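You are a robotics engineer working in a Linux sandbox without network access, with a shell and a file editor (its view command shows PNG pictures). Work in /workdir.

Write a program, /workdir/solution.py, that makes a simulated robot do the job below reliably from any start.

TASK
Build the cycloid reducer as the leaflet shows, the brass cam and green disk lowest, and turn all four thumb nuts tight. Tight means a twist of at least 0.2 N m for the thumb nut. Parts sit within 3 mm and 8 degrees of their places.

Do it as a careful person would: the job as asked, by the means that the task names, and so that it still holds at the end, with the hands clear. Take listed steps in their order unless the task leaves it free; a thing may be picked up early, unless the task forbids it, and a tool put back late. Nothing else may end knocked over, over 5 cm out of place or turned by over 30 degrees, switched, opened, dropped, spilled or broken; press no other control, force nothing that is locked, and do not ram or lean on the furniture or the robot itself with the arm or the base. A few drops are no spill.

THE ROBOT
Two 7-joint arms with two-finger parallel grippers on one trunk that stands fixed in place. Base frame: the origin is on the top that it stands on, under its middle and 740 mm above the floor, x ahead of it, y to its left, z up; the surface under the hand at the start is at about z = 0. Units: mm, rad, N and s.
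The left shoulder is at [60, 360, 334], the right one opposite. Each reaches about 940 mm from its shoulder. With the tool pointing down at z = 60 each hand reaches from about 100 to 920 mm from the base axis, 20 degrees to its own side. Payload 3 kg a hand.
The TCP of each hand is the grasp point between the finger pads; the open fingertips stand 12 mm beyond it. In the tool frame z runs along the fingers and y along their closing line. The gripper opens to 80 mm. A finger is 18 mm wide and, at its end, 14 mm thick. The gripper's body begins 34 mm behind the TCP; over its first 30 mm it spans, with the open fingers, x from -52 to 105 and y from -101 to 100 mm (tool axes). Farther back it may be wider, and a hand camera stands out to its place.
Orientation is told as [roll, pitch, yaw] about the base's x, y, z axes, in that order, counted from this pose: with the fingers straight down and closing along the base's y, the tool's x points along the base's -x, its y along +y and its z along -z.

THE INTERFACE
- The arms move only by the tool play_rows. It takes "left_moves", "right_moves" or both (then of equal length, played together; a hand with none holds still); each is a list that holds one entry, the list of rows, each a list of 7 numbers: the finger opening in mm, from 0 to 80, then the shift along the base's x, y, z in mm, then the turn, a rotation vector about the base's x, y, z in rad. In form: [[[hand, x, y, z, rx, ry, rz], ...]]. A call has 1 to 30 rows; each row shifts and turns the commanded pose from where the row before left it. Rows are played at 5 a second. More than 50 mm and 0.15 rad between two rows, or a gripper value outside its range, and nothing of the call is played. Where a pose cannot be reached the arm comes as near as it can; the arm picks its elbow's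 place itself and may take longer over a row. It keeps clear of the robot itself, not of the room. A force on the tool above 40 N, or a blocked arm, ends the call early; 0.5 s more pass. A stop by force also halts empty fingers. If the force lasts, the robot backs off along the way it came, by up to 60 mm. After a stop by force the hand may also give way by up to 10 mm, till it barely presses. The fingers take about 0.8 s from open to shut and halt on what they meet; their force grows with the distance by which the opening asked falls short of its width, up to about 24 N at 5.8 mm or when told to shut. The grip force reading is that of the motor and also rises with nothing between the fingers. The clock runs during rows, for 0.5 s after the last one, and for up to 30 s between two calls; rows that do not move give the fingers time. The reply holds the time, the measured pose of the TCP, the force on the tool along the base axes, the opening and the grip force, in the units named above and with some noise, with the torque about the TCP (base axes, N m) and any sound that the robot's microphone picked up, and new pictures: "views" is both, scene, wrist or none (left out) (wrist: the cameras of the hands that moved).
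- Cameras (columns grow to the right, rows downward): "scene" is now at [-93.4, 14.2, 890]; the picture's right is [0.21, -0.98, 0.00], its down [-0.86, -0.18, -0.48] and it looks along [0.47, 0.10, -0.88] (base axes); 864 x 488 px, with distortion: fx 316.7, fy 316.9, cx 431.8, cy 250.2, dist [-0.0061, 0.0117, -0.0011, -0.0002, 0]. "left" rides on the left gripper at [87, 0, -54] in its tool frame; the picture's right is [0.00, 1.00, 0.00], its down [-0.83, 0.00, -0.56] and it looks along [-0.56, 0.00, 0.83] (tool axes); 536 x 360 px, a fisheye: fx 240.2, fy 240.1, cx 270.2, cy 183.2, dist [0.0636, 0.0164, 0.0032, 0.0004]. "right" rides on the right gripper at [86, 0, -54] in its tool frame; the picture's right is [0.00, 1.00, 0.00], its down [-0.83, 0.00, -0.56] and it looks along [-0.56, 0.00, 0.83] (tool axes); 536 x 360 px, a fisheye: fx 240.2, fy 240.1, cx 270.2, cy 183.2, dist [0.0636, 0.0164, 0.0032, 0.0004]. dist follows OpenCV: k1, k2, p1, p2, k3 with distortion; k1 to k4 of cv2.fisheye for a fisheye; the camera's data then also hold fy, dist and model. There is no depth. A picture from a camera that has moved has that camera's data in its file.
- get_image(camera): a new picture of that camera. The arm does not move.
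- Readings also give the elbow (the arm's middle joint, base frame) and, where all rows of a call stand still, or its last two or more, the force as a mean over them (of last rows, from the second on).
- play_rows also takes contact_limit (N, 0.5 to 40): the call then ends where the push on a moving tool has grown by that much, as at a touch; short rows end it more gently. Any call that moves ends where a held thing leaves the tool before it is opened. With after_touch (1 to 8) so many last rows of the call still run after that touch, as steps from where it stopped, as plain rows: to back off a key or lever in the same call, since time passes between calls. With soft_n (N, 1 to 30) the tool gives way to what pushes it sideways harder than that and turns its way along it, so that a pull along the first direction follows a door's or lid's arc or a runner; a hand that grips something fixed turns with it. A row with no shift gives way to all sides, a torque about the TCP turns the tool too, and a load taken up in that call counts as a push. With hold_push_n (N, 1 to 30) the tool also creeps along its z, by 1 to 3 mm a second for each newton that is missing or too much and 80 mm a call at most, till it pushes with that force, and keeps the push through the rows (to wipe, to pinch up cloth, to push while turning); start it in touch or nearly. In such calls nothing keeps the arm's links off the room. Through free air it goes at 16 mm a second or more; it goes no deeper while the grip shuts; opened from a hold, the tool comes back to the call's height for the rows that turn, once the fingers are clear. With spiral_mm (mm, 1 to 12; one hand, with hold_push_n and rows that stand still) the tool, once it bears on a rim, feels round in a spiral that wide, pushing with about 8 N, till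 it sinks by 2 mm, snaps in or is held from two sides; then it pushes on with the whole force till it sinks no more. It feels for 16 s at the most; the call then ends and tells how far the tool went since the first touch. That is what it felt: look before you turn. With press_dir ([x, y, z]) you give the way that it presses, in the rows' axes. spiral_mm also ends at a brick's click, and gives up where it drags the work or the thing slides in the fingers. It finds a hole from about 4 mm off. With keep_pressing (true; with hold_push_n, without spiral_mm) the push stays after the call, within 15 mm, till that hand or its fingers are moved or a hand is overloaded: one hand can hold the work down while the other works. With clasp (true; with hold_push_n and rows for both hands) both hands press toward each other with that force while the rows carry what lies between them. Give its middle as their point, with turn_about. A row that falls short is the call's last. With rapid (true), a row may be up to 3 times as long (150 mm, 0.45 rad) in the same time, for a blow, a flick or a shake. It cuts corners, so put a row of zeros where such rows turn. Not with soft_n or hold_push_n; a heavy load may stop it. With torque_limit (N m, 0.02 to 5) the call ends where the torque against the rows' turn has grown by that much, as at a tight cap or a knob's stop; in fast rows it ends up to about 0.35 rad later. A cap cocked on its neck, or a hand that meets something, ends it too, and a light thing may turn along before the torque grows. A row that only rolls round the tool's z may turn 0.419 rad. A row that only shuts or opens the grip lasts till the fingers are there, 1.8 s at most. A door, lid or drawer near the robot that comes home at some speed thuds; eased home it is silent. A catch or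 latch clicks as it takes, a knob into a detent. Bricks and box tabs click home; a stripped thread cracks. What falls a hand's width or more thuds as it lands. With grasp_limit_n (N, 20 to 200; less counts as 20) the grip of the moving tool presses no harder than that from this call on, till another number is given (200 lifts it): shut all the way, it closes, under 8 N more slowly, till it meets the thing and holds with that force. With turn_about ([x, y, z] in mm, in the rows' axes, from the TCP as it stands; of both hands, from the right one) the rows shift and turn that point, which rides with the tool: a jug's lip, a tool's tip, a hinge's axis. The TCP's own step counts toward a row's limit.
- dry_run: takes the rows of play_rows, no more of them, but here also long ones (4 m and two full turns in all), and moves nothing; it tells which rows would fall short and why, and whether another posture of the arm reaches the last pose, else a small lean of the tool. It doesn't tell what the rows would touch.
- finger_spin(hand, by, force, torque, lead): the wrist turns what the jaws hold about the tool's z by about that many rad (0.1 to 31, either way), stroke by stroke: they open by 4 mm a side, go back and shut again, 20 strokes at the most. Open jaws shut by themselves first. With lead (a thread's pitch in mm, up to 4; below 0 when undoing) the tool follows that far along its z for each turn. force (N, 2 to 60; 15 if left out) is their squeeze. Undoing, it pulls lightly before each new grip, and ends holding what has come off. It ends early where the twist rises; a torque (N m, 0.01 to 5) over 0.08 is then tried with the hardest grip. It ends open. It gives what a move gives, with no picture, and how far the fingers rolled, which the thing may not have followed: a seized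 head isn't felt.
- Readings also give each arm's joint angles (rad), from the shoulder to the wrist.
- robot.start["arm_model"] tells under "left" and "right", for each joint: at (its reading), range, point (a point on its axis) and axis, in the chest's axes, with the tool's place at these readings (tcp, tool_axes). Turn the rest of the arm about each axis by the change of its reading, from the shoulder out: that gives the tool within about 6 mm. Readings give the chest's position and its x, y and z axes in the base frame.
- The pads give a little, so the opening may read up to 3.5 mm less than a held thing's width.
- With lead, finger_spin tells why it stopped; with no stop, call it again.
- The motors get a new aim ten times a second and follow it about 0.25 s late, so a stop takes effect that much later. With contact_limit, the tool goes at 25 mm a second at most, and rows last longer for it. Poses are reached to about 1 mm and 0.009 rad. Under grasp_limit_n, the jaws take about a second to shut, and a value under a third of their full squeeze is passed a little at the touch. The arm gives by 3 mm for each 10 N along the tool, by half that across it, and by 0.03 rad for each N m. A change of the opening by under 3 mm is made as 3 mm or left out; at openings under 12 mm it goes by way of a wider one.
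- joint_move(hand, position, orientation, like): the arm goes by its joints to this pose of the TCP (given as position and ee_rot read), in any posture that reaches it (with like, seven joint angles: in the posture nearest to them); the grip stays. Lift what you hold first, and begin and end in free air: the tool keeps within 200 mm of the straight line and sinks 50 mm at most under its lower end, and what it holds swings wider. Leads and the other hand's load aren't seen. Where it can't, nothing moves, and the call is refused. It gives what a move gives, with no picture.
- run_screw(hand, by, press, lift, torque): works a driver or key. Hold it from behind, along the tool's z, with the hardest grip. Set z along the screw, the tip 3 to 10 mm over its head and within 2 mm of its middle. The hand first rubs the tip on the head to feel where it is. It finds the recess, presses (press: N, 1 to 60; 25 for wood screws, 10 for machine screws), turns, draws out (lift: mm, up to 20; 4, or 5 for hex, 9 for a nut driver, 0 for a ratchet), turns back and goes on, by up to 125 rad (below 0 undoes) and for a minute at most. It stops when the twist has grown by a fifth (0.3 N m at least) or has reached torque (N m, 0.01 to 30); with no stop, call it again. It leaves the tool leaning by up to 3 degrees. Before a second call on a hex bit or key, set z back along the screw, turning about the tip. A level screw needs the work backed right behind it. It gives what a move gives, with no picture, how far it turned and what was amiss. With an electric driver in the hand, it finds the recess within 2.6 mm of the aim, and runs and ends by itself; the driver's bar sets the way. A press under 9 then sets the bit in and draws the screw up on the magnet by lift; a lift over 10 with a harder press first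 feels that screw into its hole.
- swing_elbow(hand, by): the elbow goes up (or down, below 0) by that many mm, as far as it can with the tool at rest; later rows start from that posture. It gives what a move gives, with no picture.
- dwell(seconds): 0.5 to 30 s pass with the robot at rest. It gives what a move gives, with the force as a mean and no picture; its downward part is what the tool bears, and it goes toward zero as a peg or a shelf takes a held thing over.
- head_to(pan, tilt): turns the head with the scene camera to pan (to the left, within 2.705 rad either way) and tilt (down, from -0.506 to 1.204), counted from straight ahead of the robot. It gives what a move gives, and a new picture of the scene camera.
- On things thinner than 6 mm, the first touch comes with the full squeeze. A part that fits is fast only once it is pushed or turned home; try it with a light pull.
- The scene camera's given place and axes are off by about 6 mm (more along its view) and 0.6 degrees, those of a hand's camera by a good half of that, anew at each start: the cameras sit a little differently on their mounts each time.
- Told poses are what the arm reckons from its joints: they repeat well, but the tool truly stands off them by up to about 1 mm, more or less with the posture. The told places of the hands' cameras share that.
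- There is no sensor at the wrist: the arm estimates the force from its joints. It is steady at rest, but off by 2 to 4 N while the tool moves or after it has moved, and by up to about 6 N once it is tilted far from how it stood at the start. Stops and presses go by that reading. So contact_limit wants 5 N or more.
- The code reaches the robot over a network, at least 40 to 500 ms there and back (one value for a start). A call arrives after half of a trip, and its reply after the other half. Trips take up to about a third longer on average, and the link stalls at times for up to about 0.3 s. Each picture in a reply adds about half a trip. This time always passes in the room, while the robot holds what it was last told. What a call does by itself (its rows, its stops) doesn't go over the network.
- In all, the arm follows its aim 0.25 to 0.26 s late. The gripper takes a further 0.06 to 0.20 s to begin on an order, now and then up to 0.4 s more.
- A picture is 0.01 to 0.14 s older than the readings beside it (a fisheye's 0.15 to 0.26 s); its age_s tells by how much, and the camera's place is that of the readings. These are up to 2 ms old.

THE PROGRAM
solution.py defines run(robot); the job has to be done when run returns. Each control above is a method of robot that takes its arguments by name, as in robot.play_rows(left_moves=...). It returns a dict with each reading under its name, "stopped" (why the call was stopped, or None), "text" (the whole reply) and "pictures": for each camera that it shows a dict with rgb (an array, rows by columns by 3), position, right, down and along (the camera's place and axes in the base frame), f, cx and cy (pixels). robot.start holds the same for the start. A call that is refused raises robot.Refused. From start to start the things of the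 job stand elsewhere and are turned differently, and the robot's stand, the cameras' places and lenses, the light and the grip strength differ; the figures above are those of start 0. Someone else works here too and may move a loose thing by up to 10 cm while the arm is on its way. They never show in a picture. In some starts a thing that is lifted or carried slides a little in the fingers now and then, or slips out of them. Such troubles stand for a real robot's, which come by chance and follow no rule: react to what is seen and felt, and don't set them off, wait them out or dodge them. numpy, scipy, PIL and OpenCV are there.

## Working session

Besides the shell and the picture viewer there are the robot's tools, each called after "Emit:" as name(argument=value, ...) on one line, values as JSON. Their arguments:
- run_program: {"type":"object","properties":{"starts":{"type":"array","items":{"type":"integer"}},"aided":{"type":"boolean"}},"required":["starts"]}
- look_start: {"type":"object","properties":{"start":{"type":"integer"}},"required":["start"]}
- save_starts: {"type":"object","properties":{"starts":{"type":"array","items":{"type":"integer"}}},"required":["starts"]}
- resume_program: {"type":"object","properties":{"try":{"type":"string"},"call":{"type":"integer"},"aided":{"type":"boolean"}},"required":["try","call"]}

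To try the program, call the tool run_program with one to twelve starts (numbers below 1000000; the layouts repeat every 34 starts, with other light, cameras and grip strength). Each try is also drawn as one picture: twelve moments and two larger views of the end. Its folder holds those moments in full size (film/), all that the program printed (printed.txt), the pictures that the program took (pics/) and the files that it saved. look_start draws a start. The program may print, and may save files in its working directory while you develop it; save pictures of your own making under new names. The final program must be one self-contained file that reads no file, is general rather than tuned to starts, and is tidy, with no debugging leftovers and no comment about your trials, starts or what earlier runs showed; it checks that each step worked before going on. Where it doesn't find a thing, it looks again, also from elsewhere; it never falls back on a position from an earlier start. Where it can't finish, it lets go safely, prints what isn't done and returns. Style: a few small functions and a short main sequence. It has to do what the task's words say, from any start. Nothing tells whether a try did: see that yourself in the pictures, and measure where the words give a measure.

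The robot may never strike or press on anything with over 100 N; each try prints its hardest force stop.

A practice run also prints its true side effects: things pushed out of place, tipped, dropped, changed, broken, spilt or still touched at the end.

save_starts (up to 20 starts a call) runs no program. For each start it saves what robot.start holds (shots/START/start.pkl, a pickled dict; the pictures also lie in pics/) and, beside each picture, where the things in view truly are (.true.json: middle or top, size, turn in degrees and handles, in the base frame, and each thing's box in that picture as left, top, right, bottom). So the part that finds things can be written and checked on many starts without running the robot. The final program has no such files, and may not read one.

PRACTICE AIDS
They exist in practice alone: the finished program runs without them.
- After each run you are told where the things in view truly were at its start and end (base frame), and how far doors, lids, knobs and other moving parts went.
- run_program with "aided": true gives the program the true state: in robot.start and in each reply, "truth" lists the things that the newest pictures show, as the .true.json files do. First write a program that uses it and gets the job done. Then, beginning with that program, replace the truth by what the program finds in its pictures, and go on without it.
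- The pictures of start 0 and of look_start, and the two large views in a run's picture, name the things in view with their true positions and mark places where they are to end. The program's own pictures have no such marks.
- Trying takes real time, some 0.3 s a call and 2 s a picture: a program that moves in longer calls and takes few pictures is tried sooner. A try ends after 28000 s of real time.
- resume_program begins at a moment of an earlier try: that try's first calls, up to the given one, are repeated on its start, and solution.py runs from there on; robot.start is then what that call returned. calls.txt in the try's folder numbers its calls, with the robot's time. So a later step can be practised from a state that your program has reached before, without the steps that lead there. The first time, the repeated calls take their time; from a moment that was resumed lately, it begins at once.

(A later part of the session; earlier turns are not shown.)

```bash
cd /workdir; ls -la dev; cat dev/build.sh; cat dev/p1_model.py
```

```text
total 228
drwxr-xr-x 3 agent agent  4096 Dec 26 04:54 .
drwxr-xr-x 8 agent agent  4096 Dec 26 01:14 ..
-rw-r--r-- 1 agent agent  3901 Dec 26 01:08 ba.py
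-rwxr-xr-x 1 agent agent   151 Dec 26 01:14 build.sh
-rw-r--r-- 1 agent agent  1010 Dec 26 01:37 cal0.py
-rw-r--r-- 1 agent agent  2510 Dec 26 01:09 cam.py
-rw-r--r-- 1 agent agent  2660 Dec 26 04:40 chart.py
-rw-r--r-- 1 agent agent  1583 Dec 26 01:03 edge.py
-rw-r--r-- 1 agent agent  2089 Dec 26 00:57 meas1.py
-rw-r--r-- 1 agent agent   461 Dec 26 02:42 mkres.py
-rw-r--r-- 1 agent agent  1039 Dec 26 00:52 mv.py
-rw-r--r-- 1 agent agent  3054 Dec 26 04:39 off.py
drwxr-xr-x 2 agent agent  4096 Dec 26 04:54 old
-rw-r--r-- 1 agent agent 12749 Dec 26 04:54 p1_model.py
-rw-r--r-- 1 agent agent 12757 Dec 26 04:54 p2_vision.py
-rw-r--r-- 1 agent agent  4974 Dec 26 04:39 p3_hand.py
-rw-r--r-- 1 agent agent  5603 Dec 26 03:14 p4_plan.py
-rw-r--r-- 1 agent agent  1276 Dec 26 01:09 pads.py
-rw-r--r-- 1 agent agent  4725 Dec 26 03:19 res.py
-rw-r--r-- 1 agent agent   698 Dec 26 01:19 sheet.py
-rw-r--r-- 1 agent agent  1673 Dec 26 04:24 t_base.py
-rw-r--r-- 1 agent agent  1459 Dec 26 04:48 t_bc.py
-rw-r--r-- 1 agent agent   780 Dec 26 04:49 t_bc2.py
-rw-r--r-- 1 agent agent   317 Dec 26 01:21 t_cal.py
-rw-r--r-- 1 agent agent   953 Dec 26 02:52 t_cam.py
-rw-r--r-- 1 agent agent   735 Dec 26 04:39 t_chart.py
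-rw-r--r-- 1 agent agent  1160 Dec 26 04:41 t_col.py
-rw-r--r-- 1 agent agent  2280 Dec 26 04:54 t_det.py
-rw-r--r-- 1 agent agent   875 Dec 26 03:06 t_fl.py
-rw-r--r-- 1 agent agent   865 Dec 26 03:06 t_fl2.py
-rw-r--r-- 1 agent agent   980 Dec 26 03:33 t_nut.py
-rw-r--r-- 1 agent agent   833 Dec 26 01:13 t_pads.py
-rw-r--r-- 1 agent agent   676 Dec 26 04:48 t_rack.py
-rw-r--r-- 1 agent agent   994 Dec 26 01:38 t_rol.py
-rw-r--r-- 1 agent agent   698 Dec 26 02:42 t_shaft.py
-rw-r--r-- 1 agent agent   704 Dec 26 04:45 t_shaft2.py
-rw-r--r-- 1 agent agent  2890 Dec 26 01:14 x1.py
-rw-r--r-- 1 agent agent  3257 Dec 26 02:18 x2.py
-rw-r--r-- 1 agent agent  2530 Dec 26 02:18 x2m.py
-rw-r--r-- 1 agent agent  1230 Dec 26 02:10 x3m.py
-rw-r--r-- 1 agent agent  6081 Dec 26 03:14 x4.py
-rw-r--r-- 1 agent agent   214 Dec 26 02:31 x4m.py
-rw-r--r-- 1 agent agent  2943 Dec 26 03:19 x5.py
-rw-r--r-- 1 agent agent  1077 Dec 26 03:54 x5m.py
-rw-r--r-- 1 agent agent  1166 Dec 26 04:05 x6m.py
-rw-r--r-- 1 agent agent  2778 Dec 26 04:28 x7.py
-rw-r--r-- 1 agent agent  2837 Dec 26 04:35 x8.py
#!/bin/bash
# usage: dev/build.sh [extra files]  -> solution.py
cd /workdir; cat dev/p[0-9]_*.py "$@" > solution.py; python3 -m py_compile solution.py
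"""Builds the cycloid reducer of the leaflet with two arms. Lengths are in mm, poses are 4 x 4 matrices."""
from collections import namedtuple
from copy import copy
from functools import cached_property, lru_cache

import cv2
import numpy as np
from numpy import cos, pi, sin
from numpy.linalg import inv, norm
from scipy.ndimage import label, maximum_filter
from scipy.optimize import least_squares
from scipy.spatial.distance import cdist
from scipy.spatial.transform import Rotation


class Failed(Exception):
    """A step did not work out."""


# ---------------------------------------------------------------- poses

def pose(x=0.0, y=0.0, z=0.0, yaw=0.0, pitch=0.0, roll=0.0):
    T = np.eye(4)
    T[:3, :3] = Rotation.from_euler("xyz", (roll, pitch, yaw)).as_matrix()
    T[:3, 3] = x, y, z
    return T


def motion(step):
    """The pose that shifts by step[:3] and turns by the rotation vector step[3:]."""
    T = np.eye(4)
    T[:3, :3] = Rotation.from_rotvec(step[3:]).as_matrix()
    T[:3, 3] = step[:3]
    return T


def step_of(T):
    return np.r_[T[:3, 3], Rotation.from_matrix(T[:3, :3]).as_rotvec()]


def step_between(A, B):
    """Shift and turn from pose A to pose B, along the robot's axes."""
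    return np.r_[B[:3, 3] - A[:3, 3], Rotation.from_matrix(B[:3, :3] @ A[:3, :3].T).as_rotvec()]


def apply(T, points):
    return points @ T[:3, :3].T + T[:3, 3]


def raised(T, height):
    return pose(z=height) @ T


def yaw_of(T):
    return np.arctan2(T[1, 0], T[0, 0])


def apart(A, B):
    """Distance of two poses as seen from above."""
    return norm(A[:2, 3] - B[:2, 3])


def unit(vector):
    return vector / norm(vector)


def wrap(angle, period=2 * pi):
    return (angle + period / 2) % period - period / 2


def grid(*axes):
    return np.stack(np.meshgrid(*axes, indexing="ij"), -1).reshape(-1, len(axes))


DOWN = np.diag([-1.0, 1.0, -1.0, 1.0])  # the tool's axes with the fingers straight down


# ---------------------------------------------------------------- shapes
# A plane figure is a function of (x, y): the distance to its outline, below zero inside.

def disc(radius, x0=0.0):
    return lambda x, y: np.hypot(x - x0, y) - radius


def slab(half_x, half_y, corner=0.0, x0=0.0):
    def figure(x, y):
        a, b = abs(x - x0) - half_x + corner, abs(y) - half_y + corner
        return np.hypot(np.maximum(a, 0), np.maximum(b, 0)) + np.minimum(np.maximum(a, b), 0) - corner
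    return figure


def around(count, figure, phase=0.0):
    """The figure repeated count times round the origin."""
    def repeated(x, y):
        radius, angle = np.hypot(x, y), wrap(np.arctan2(y, x) - phase, 2 * pi / count)
        return figure(radius * cos(angle), radius * sin(angle))
    return repeated


def lobes(mean, *heights, count, phase=0.0):
    def figure(x, y):
        angle = count * (np.arctan2(y, x) - phase)
        return np.hypot(x, y) - mean - sum(h * cos((k + 1) * angle) for k, h in enumerate(heights))
    return figure


def union(*figures):
    return lambda x, y: np.minimum.reduce([f(x, y) for f in figures])


def cut(figure, *holes):
    return lambda x, y: np.maximum(figure(x, y), -union(*holes)(x, y))


def keyed(radius, flat, x0=0.0, side=1):
    """A circle with a flat on its +x (side 1) or -x (side -1) side."""
    return lambda x, y: np.maximum(np.hypot(x - x0, y) - radius, side * (x - x0) - flat)


@lru_cache(None)
def outline(figure, radius):
    """Points about 1 mm apart on the figure's outline, their normals and the index of each one's successor."""
    line = np.arange(-radius - 1, radius + 1, 0.25)
    inside = (figure(line[None], line[:, None]) < 0).astype(np.uint8)
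    loops = [line[c[::4, 0]] for c in cv2.findContours(inside, cv2.RETR_LIST, cv2.CHAIN_APPROX_NONE)[0]]
    starts = np.cumsum([0] + [len(loop) for loop in loops])
    successor = np.concatenate([np.roll(np.arange(a, b), -1) for a, b in zip(starts, starts[1:])])
    xy = np.vstack(loops)
    for _ in range(3):
        value = figure(*xy.T)
        slope = np.stack([figure(*(xy + d).T) - figure(*(xy - d).T) for d in np.eye(2) * 0.01], 1) / 0.02
        xy = xy - slope * (value / np.maximum((slope ** 2).sum(1), 0.25))[:, None]
    return xy, slope / np.maximum(norm(slope, axis=1, keepdims=True), 1e-6), successor


Layer = namedtuple("Layer", "figure bottom top upper_chamfer lower_chamfer", defaults=(0, 0))


class Shape:
    """A stack of layers that looks the same after a turn by `period` (0: after any turn)."""

    def __init__(self, radius, period, *layers, face=0):
        self.radius, self.period, self.layers = radius, period, [Layer(*layer) for layer in layers]
        self.height, self.face = max(layer.top for layer in self.layers), self.layers[face]

    def hides(self, points, eye):
        """Which of the points cannot be seen from the eye through this shape."""
        distance = norm(eye - points, axis=1)
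        rays = (eye - points) / distance[:, None]
        rise = np.where(abs(rays[:, 2]) < 1e-6, 1e-6, rays[:, 2])
        hidden = np.zeros(len(points), bool)
        for figure, z0, z1, upper, lower in self.layers:
            a, b = np.sort([np.clip((z - points[:, 2]) / rise, 0, distance) for z in (z0 + 0.1, z1 - 0.1)], 0)
            along = a[:, None] + np.minimum(b - a, 100 + z1 - z0)[:, None] * np.linspace(0, 1, 12)
            x, y, z = (points[:, k, None] + along * rays[:, k, None] for k in range(3))
            inset = np.maximum(np.maximum(upper - z1 + z, lower - z + z0), 0)
            hidden |= (a != b) & ((figure(x, y) + inset).min(1) < -0.15)
        return hidden

    def edges(self, eye):
        """Points and tangents of the edges that face the eye."""
        points, tangents = [], []
        for figure, z0, z1, upper, lower in self.layers:
            xy, normal, successor = outline(figure, self.radius)
            wall, over, under = ((eye[:2] - xy) * normal).sum(1), eye[2] - z1, z0 - eye[2]
            tall = wall * (z1 - z0) > 1.2e-2 * (((eye[:2] - xy) ** 2).sum(1) + over ** 2)
            rings = [(upper, z1, (wall < 0) | tall | (upper > 0) if over > 0 else wall + over * (upper > 0) > 0),
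                     (lower, z0, (under > 0) | (wall + under * (lower > 0) > 0))]
            rings += [(0, z1 - upper, (wall + over > 0) & ((wall < 0) | tall))] * bool(upper)
            rings += [(0, z0 + lower, wall > 0)] * bool(lower)
            for inset, z, seen in rings:
                points.append(np.c_[xy - inset * normal, 0 * wall + z][seen])
                tangents.append(np.c_[-normal[:, 1], normal[:, 0], 0 * wall][seen])
            for corner in xy[(wall > 0) != (wall[successor] > 0)]:
                points.append(grid(corner[:1], corner[1:], np.arange(z0 + 2, z1 - 1.5)))
                tangents.append(np.tile([0.0, 0.0, 1.0], (len(points[-1]), 1)))
        return np.vstack(points), np.vstack(tangents)

    @cached_property
    def surface(self):
        """Points a few mm apart on the walls and top faces."""
        points = []
        for figure, z0, z1, _, _ in self.layers:
            rim = outline(figure, self.radius)[0][::2 + self.radius // 50]
            face = grid(*[np.arange(-self.radius, self.radius, 7.0)] * 2)
            face = face[figure(*face.T) < 0]
            points += [np.c_[rim, np.full(len(rim), z)] for z in np.linspace(z1, z0, 2 + int(z1 - z0) // 12)]
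            points.append(np.c_[face, np.full(len(face), z1)])
        return np.vstack(points)

    def turns(self, step):
        """Angles about a step apart that cover all the ways in which the shape can look."""
        return np.linspace(-self.period / 2, self.period / 2, int(self.period / step) + 1, endpoint=False)

    def equivalents(self, T):
        """The poses in which the shape looks as it does at T."""
        count = round(2 * pi / self.period) if self.period else 32
        return [T @ pose(yaw=2 * pi * k / count) for k in range(count)]


class Tipped(Shape):
    """A shape that is tipped over into the pose `turn`; its face tells roughly how it looks from above."""

    def __init__(self, shape, turn, radius, period, *face):
        super().__init__(radius, period, face)
        self.shape, self.turn, self.surface = shape, turn, apply(turn, shape.surface)
        self.height = self.surface[:, 2].max()

    def hides(self, points, eye):
        return self.shape.hides(apply(inv(self.turn), points), apply(inv(self.turn), eye))

    def edges(self, eye):
        points, tangents = self.shape.edges(apply(inv(self.turn), eye))
        return apply(self.turn, points), tangents @ self.turn[:3, :3].T


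PLATE_TOP, RING_RADIUS, POST_RADIUS, THROW, LAYER = 78.0, 56.0, 80.6, 3.0, 9.0
LOBE = 2 * pi / 7


def cam_shape(flat_side):
    """A cam; its x axis points from the bore to its middle."""
    return Shape(15, 2 * pi, (cut(disc(14.7), keyed(5.25, 3.5, -THROW, flat_side)), 0, LAYER))


def disk_shape(lobe_phase):
    """A lobed disk; its x axis points at one of the seven holes."""
    rim = lobes(46.3, 2.9, -0.2, count=7, phase=lobe_phase)
    return Shape(50, LOBE, (cut(rim, disc(15.2), around(7, disc(9.3, 29))), 0, LAYER))


def rack_pegs(x, y):
    return np.hypot(abs(abs(x) - 49.6) - 24.8, abs(y) - 25.8) - 3


BASE = Shape(100, pi / 2,
             (slab(69.3, 69.3, 12), 70, PLATE_TOP),
             (around(8, disc(3.9, RING_RADIUS)), PLATE_TOP, 100.5, 1.5),
             (around(4, disc(6.4, POST_RADIUS), pi / 4), PLATE_TOP, 102.3),
             (around(4, disc(2.85, POST_RADIUS), pi / 4), 102.3, 123.5))
SHAFT = Shape(6, 2 * pi, (lambda x, y: keyed(4.95, 3.1)(y, x), PLATE_TOP, 94.5, 1.1))  # its flat faces +y
ROLLER = Shape(9, 0, (cut(disc(9), disc(4.25)), 0, 22, 1.05, 1.05))

SHAPES = {
    "roller": ROLLER,
    "lying roller": Tipped(ROLLER, pose(-11, 0, 9, pitch=pi / 2), 14, pi, slab(11, 9.5), 0, 12),
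    "brass cam": cam_shape(-1),
    "green disk": disk_shape(LOBE / 2),
    "steel cam": cam_shape(1),
    "yellow disk": disk_shape(0),
    "flange": Shape(37, LOBE, (around(7, disc(5.95, 29)), 0, 16.5, 0, 1.5), (disc(36.9), 16.5, 22, 0.7),
                    (disc(19.9), 22, 49.5, 2), face=1),
    "bearing": Shape(26, 0, (cut(disc(25.7), disc(20.35)), 0, 12, 1.35)),
    "cover": Shape(90, pi / 2, (cut(union(disc(35.65), around(4, slab(64.25, 8.8, 8.8)),
                                          around(4, slab(88.8, 8.8, 8.8), pi / 4)),
                                    disc(26.5), around(4, disc(3.5, POST_RADIUS), pi / 4)), 0, 7.7)),
    "nut": Shape(13, pi / 5, (cut(lobes(12.35, 0.45, count=10), disc(3.3)), 0, 12)),
    "rack": Shape(112, pi, (slab(98.7, 49.5), 0, 6), (rack_pegs, 6, 14)),
    "leaflet": Tipped(Shape(212, pi, (slab(148.5, 210), -1, 0)), pose(pitch=-pi / 3) @ pose(148.5), 212, 2 * pi,
                      slab(4, 210, 0, 4), 0, 6),
    "base": Shape(100, pi, (slab(62, 84), 0, 8), (slab(52, 55), 8, 70), *BASE.layers, *SHAFT.layers),
    "mast": Shape(95, 0, (disc(46), 0, 46), (slab(81, 26, 5, -9), 75, 102), (slab(45, 30, 5, -15), 0, 400)),
    "arm": Shape(160, 0, (slab(95, 98, 20, -60), 0, 20), (disc(75), 0, 400), face=1),
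}

# Hue (degrees), saturation and brightness (the table's is 110), each from and to.
WHITE, YELLOW, TABLE = (0, 360, 0, 0.28, 100, 999), (31, 62, 0.22, 1, 105, 999), (8, 33, 0.25, 0.62, 30, 999)
PAINTS = {
    "roller": WHITE, "lying roller": WHITE, "leaflet": WHITE, "brass cam": YELLOW, "yellow disk": YELLOW,
    "steel cam": (0, 360, 0, 0.22, 75, 999), "green disk": (110, 170, 0.25, 1, 30, 999),
    "flange": (195, 240, 0.4, 1, 20, 999), "bearing": (0, 360, 0, 0.3, 0, 999), "cover": (-15, 12, 0.45, 1, 60, 999),
    "nut": (0, 360, 0, 0.28, 0, 85), "rack": (0, 360, 0, 0.2, 80, 999),
}


class Thing:
    """Something of a known kind at a pose."""

    def __init__(self, kind, T):
        self.kind, self.pose, self.shape, self.part = kind, T, SHAPES[kind], kind.replace("lying ", "")

    @property
    def points(self):
        return apply(self.pose, self.shape.surface)

    def gap(self, T, layer=None):
        """How far the pose T lies outside this thing's face (or the layer), seen from above."""
        return (layer or self.shape.face).figure(*apply(inv(self.pose), T[:3, 3])[:2])


def hand_boxes(width):
    """The hand as boxes (lower corner, upper corner) in the tool frame; the first four are the fingers."""
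    w = width / 2
    return np.array([[(-9, w, -6), (9, w + 14, 12)], [(-9, -w - 14, -6), (9, -w, 12)],
                     [(-11, w + 5, -35), (11, w + 26, -6)], [(-11, -w - 26, -35), (11, -w - 5, -6)],
                     [(-21, -103, -110), (21, 103, -34)], [(-53, -17, -82), (-21, 17, -44)],
                     [(72, -16, -84), (112, 16, -47)], [(21, -8, -100), (72, 8, -68)],
                     [(-45, -45, -300), (45, 45, -80)]], float)
```

```bash
cd /workdir; cat dev/p2_vision.py
```

```text
# ---------------------------------------------------------------- fitting shapes to pictures

def camera_pose(picture):
    T = np.eye(4)
    T[:3] = np.column_stack([picture[key] for key in ("right", "down", "along", "position")])
    return T


def slope_products(tones):
    """The products xx, xy and yy of the image's slopes, summed over the colours."""
    dx, dy = (cv2.Sobel(tones, cv2.CV_32F, *d, scale=0.125) for d in ((1, 0), (0, 1)))
    return cv2.merge([cv2.transform(a * b, np.ones((1, 3))) for a, b in ((dx, dx), (dx, dy), (dy, dy))])


def painted(rgb, paint):
    """Where the colours lie within the paint's range."""
    hue, saturation, brightness = cv2.split(cv2.cvtColor(np.maximum(rgb, 0), cv2.COLOR_RGB2HSV))
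    return (((hue - paint[0]) % 360 <= paint[1] - paint[0]) & (paint[2] <= saturation) & (saturation <= paint[3])
            & (paint[4] <= brightness) & (brightness <= paint[5]))


class View:
    """A picture and its camera; for a hand camera also the hand, its pose and its opening."""

    def __init__(self, picture, hand=None):
        self.picture, self.hand, self.told = picture, hand, camera_pose(picture)
        self.rgb = np.array(picture["rgb"], np.float32)
        self.rgb *= np.clip(110 / np.median(np.r_[self.rgb[painted(self.rgb, TABLE), 0], 110]), 0.6, 1.6)
        self.tones = np.sqrt(self.rgb + 8)
        self.slopes = slope_products(self.tones)
        if hand:
            self.tool, self.width = self.told @ inv(hand.told_mount), hand.width

    @property
    def pose(self):
        return self.tool @ self.hand.mount if self.hand else self.told

    def in_hand(self):
        """This view with the tool frame in place of the robot's."""
        view = copy(self)
        view.tool = np.eye(4)
        return view

    def project(self, points):
        p, k = self.picture, self.picture["dist"]
        x, y, z = np.moveaxis(apply(inv(self.pose), points), -1, 0)
        off_axis = np.hypot(x, y) + 1e-9
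        if p["model"] == "fisheye":
            angle = np.arctan2(off_axis, z)
            scale = angle * np.polyval([*k[::-1], 1], angle ** 2) / off_axis
        else:
            z = np.maximum(z, 1.0)
            scale = np.polyval([k[1], k[0], 1], (off_axis / z) ** 2) / z
        return np.stack([p["f"] * x * scale + p["cx"], p["fy"] * y * scale + p["cy"]], -1)

    def shows(self, points, things=()):
        """Which points lie in the picture, hidden neither by the hand nor by the things."""
        uv, (rows, columns) = self.project(points), self.rgb.shape[:2]
        seen = ((uv > 4) & (uv < (columns - 5, rows - 5))).all(1)
        if self.hand:
            seen &= norm(uv - (self.picture["cx"], self.picture["cy"]), axis=1) < 0.52 * columns
            eye = self.hand.mount[:3, 3]
            rays = apply(inv(self.tool), points) - eye + 1e-9
            for low, high in hand_boxes(self.width)[:5]:
                a, b = (low - 0.7 - eye) / rays, (high + 0.7 - eye) / rays
                enter = np.minimum(a, b).max(1)
                seen &= ~((enter < np.maximum(a, b).min(1)) & (enter > 0) & (enter < 1))
        for thing in things:
            near = seen & (norm(points - thing.pose[:3, 3], axis=1) < thing.shape.radius + 2.5 * thing.shape.height)
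            if near.any():
                seen[near] = ~self.hidden(points[near], thing.shape, thing.pose)
        return seen

    def hidden(self, points, shape, T):
        return shape.hides(apply(inv(T), points), apply(inv(T), self.pose[:3, 3]))

    def edges(self, shape, T, others=()):
        """The shape's visible edge points and tangents, in its own frame."""
        points, tangents = shape.edges(apply(inv(T), self.pose[:3, 3]))
        seen = self.shows(apply(T, points), others) & ~self.hidden(apply(T, points), shape, T)
        return points[seen], tangents[seen]

    def normals(self, points, tangents, T):
        uv = self.project(apply(T, points))
        along = self.project(apply(T, points + 0.05 * tangents)) - uv
        return uv, along[:, ::-1] * (1, -1) / (norm(along, axis=1, keepdims=True) + 1e-9)


def sample(image, uv):
    uv = np.asarray(uv, np.float32)
    return cv2.remap(image, uv[..., 0], uv[..., 1], cv2.INTER_LINEAR)


def nearest_edges(view, uv, normal, reach):
    """For each point the offset (pixels) along its normal to the likeliest edge, and that edge's contrast."""
    offsets = np.arange(-reach - 1.5, reach + 1.6, 0.5)
    lines = uv[:, None] + offsets[:, None] * normal[:, None]
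    along = (normal[:, ::-1] * (1, -1))[:, None]
    profile = sum(sample(view.tones, lines + k * along) for k in (-1, 0, 1)) / 3
    contrast = norm(profile[:, 2:] - profile[:, :-2], axis=-1)
    before, here, after = contrast[:, :-2], contrast[:, 1:-1], contrast[:, 2:]
    merit = (here > before) * (here >= after) * np.sqrt(here) * np.exp(-0.5 * (offsets[2:-2] / reach) ** 2)
    best = np.arange(len(uv)), merit.argmax(1)
    a, b, c = before[best], here[best], after[best]
    return offsets[2:-2][best[1]] + 0.25 * (a - c) / np.minimum(a - 2 * b + c, -1e-6), b * (merit[best] > 0)


def edge_terms(view, points, tangents, T, reach):
    """Normal equations for the step of T that lays the edges on the picture's, and which edges match already."""
    if len(points) == 0:
        return np.zeros((6, 6)), np.zeros(6), np.zeros(0, bool)
    uv, normal = view.normals(points, tangents, T)
    offset, contrast = nearest_edges(view, uv, normal, reach)
    slope = np.stack([((view.project(apply(T, points + d)) - uv) * normal).sum(1) for d in np.eye(3) * 0.01], 1) / 0.01
    jacobian = np.c_[slope, np.cross(points, slope)]
    weight = np.clip(contrast - 0.2, 0, 1) / (1 + (offset / (0.4 * reach)) ** 2) ** 2
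    return jacobian.T @ (jacobian * weight[:, None]), jacobian.T @ (weight * offset), \
        (abs(offset) < 0.9) & (contrast > 0.3)


def fit(shape, guess, views, spread, others=(), reaches=(4, 3, 2, 1.5, 1.5)):
    """The pose near guess (within spread: three shifts, three turns) that fits the views, and the matching share."""
    T, stiffness = guess, 1 / np.square(spread)
    for reach in reaches:
        terms = [edge_terms(view, *view.edges(shape, T, others), T, reach) for view in views]
        pull = sum(t[1] for t in terms) - stiffness * step_of(inv(guess) @ T)
        T = T @ motion(np.linalg.solve(sum(t[0] for t in terms) + np.diag(stiffness), pull))
    matches = np.concatenate([t[2] for t in terms])
    return T, matches.sum() / max(len(matches), 25)


def edge_support(view, points, tangents, poses, blur):
    """For each of the poses, how strongly the picture shows edges where these would lie (0 to 1)."""
    if len(points) == 0:
        return np.zeros(len(poses))
    tensor = cv2.GaussianBlur(view.slopes, (0, 0), blur)
    thin = 1 + len(points) // 400
    points, tangents, poses = points[::thin], tangents[::thin], np.asarray(poses)
    uv, ahead = (view.project(p @ poses[:, :3, :3].transpose(0, 2, 1) + poses[:, None, :3, 3])
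                 for p in (points, points + 0.05 * tangents))
    tx, ty = np.moveaxis(ahead - uv, -1, 0)
    xx, xy, yy = np.moveaxis(sample(tensor, uv), -1, 0)
    across = (xx * ty * ty - 2 * xy * tx * ty + yy * tx * tx) / (tx * tx + ty * ty + 1e-12)
    return ((2 * across - xx - yy) / (xx + yy + 0.15)).mean(1)


def best_pose(shape, poses, views, others=(), blur=1.0):
    """Of poses that lie close together, the one whose edges the views support most."""
    middle = poses[len(poses) // 2]
    support = sum(edge_support(view, *view.edges(shape, middle, others), poses, blur) for view in views)
    return poses[int(np.argmax(support))]


def nearby(T, shift, shift_step, turn=0.0, turn_step=1.0):
    """Poses round T: shifted along its x and y, turned about its z."""
    shifts, turns = (np.linspace(-a, a, 2 * int(round(a / b)) + 1) for a, b in ((shift, shift_step), (turn, turn_step)))
    return [T @ pose(x, y, 0, yaw) for x, y, yaw in grid(shifts, shifts, turns)]


def pad_edges(width):
    """Points and tangents of the finger pads' clear edges, in the tool frame."""
    corners = np.array([(8.9, 0.5, 10.3), (8.9, 9.2, 10.3), (8.9, 9.4, -4.7), (8.9, 8.2, -4.9), (-8.9, 8.4, -4.7),
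                        (-8.9, 0.3, -4.6)]) + (0, width / 2, 0)
    shares = np.linspace(0.15, 0.85, 12)[:, None]
    sides = [(corners[k] * (1, s, 1), corners[k + 1] * (1, s, 1)) for k in (0, 1, 3, 4) for s in (1, -1)]
    return (np.vstack([a + shares * (b - a) for a, b in sides]),
            np.vstack([np.tile((b - a) / norm(b - a), (len(shares), 1)) for a, b in sides]))


# ---------------------------------------------------------------- finding things on the table

class Chart:
    """Pictures laid on level planes over the table, the nearest one counting most."""

    def __init__(self, views, things, cell):
        self.views, self.things, self.cell, self.planes = views, things, cell, {}
        eyes = np.array([view.pose[:2, 3] for view in views])
        corners = np.clip([eyes.min(0) - 500, eyes.max(0) + 500], (-30, -900), (850, 900)).T
        self.xs, self.ys = (a + cell * np.arange((b - a) / cell // 5 * 5) for a, b in corners)

    def plane(self, z):
        """The colours at this height, and the edges there as cosine and sine of their doubled direction."""
        if z not in self.planes:
            xs, ys, size = self.xs[2::5], self.ys[2::5], (len(self.ys), len(self.xs))
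            points, total = grid(xs, ys, [z]), np.full((*size[::-1], 6), 1e-9, np.float32)
            for view in self.views:
                distance = norm(points - view.pose[:3, 3], axis=1)
                weight = (distance < 2.1 * view.pose[2, 3]) * (300 / np.maximum(distance, 250)) ** 4
                weight[weight > 0] *= view.shows(points[weight > 0], self.things)
                weight = cv2.GaussianBlur(np.float32(weight).reshape(len(xs), -1), (3, 3), 0.5) ** 2 / (weight.max() + 1e-9)
                tones = sample(view.tones, cv2.resize(np.float32(view.project(points)).reshape(len(xs), -1, 2), size))
                yy, xy, xx = cv2.split(cv2.GaussianBlur(slope_products(tones), (0, 0), 0.8))
                layers = cv2.merge([tones, (xx - yy) / (xx + yy + 0.08), 2 * xy / (xx + yy + 0.08), np.ones_like(xx)])
                total += cv2.resize(weight, size)[..., None] * layers
            total /= total[..., 5:]
            self.planes[z] = total[..., :3] ** 2 - 8, total[..., 3], total[..., 4]
        return self.planes[z]

    def likely(self, shape, paint, yaws):
        """Poses at which the outline and the paint of the shape's face show, the likeliest first."""
        (colours, cosines, sines), figure = self.plane(round(shape.face.top / 3) * 3), shape.face.figure
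        inside, half, scores = np.float32(painted(colours, paint)), int(shape.radius / self.cell) + 2, []
        offsets = self.cell * grid(*[np.arange(-half, half + 1)] * 2)
        for yaw in yaws:
            turn = pose(yaw=yaw)[:2, :2]
            xy, normal = (part @ turn.T for part in outline(figure, shape.radius)[:2])
            kernels = np.zeros((3, 2 * half + 1, 2 * half + 1), np.float32)
            np.add.at(kernels[:2], (slice(None), *(np.round(xy / self.cell).astype(int) + half).T),
                      np.array([normal[:, 0] ** 2 - normal[:, 1] ** 2, 2 * normal.prod(1)]) / len(xy))
            kernels[2].flat = unit(figure(*(offsets @ turn).T) < -1) ** 2
            a, b, share = (cv2.filter2D(image, -1, kernel, borderType=cv2.BORDER_CONSTANT)
                           for image, kernel in zip((cosines, sines, inside), kernels))
            scores.append((a + b) * share)
        score, turns = np.max(scores, 0), np.argmax(scores, 0)
        peaks = sorted(np.argwhere((score == maximum_filter(score, 9)) & (score > 0.2)), key=lambda at: -score[tuple(at)])
        return [(score[i, j], pose(self.xs[i], self.ys[j], 0, yaws[turns[i, j]])) for i, j in peaks]

    def table_edges(self):
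        """The x of the table's far edge and the y of its right edge."""
        patches = label(cv2.blur(np.float32(painted(self.plane(6)[0], TABLE)), (7, 7)) > 0.8)[0]
        i, j = np.nonzero(patches == 1 + np.bincount(patches.ravel())[1:].argmax())
        return self.xs[i.max()] + 3 * self.cell, self.ys[j.min()] - 3 * self.cell


def level(shape):
    """How far a guess of a pose on the table may be off."""
    return 5, 5, 0.05, 0.001, 0.001, 0.1 if shape.period else 0.001


def best_views(views, thing, others, count=3):
    """The nearest views that show most of the thing."""
    points = thing.points[::1 + len(thing.shape.surface) // 60]
    merit = [view.shows(points, others).mean() / norm(view.pose[:3, 3] - thing.pose[:3, 3]) for view in views]
    return [views[k] for k in np.argsort(merit)[::-1][:count] if merit[k] >= 0.5 * max(merit)]
```

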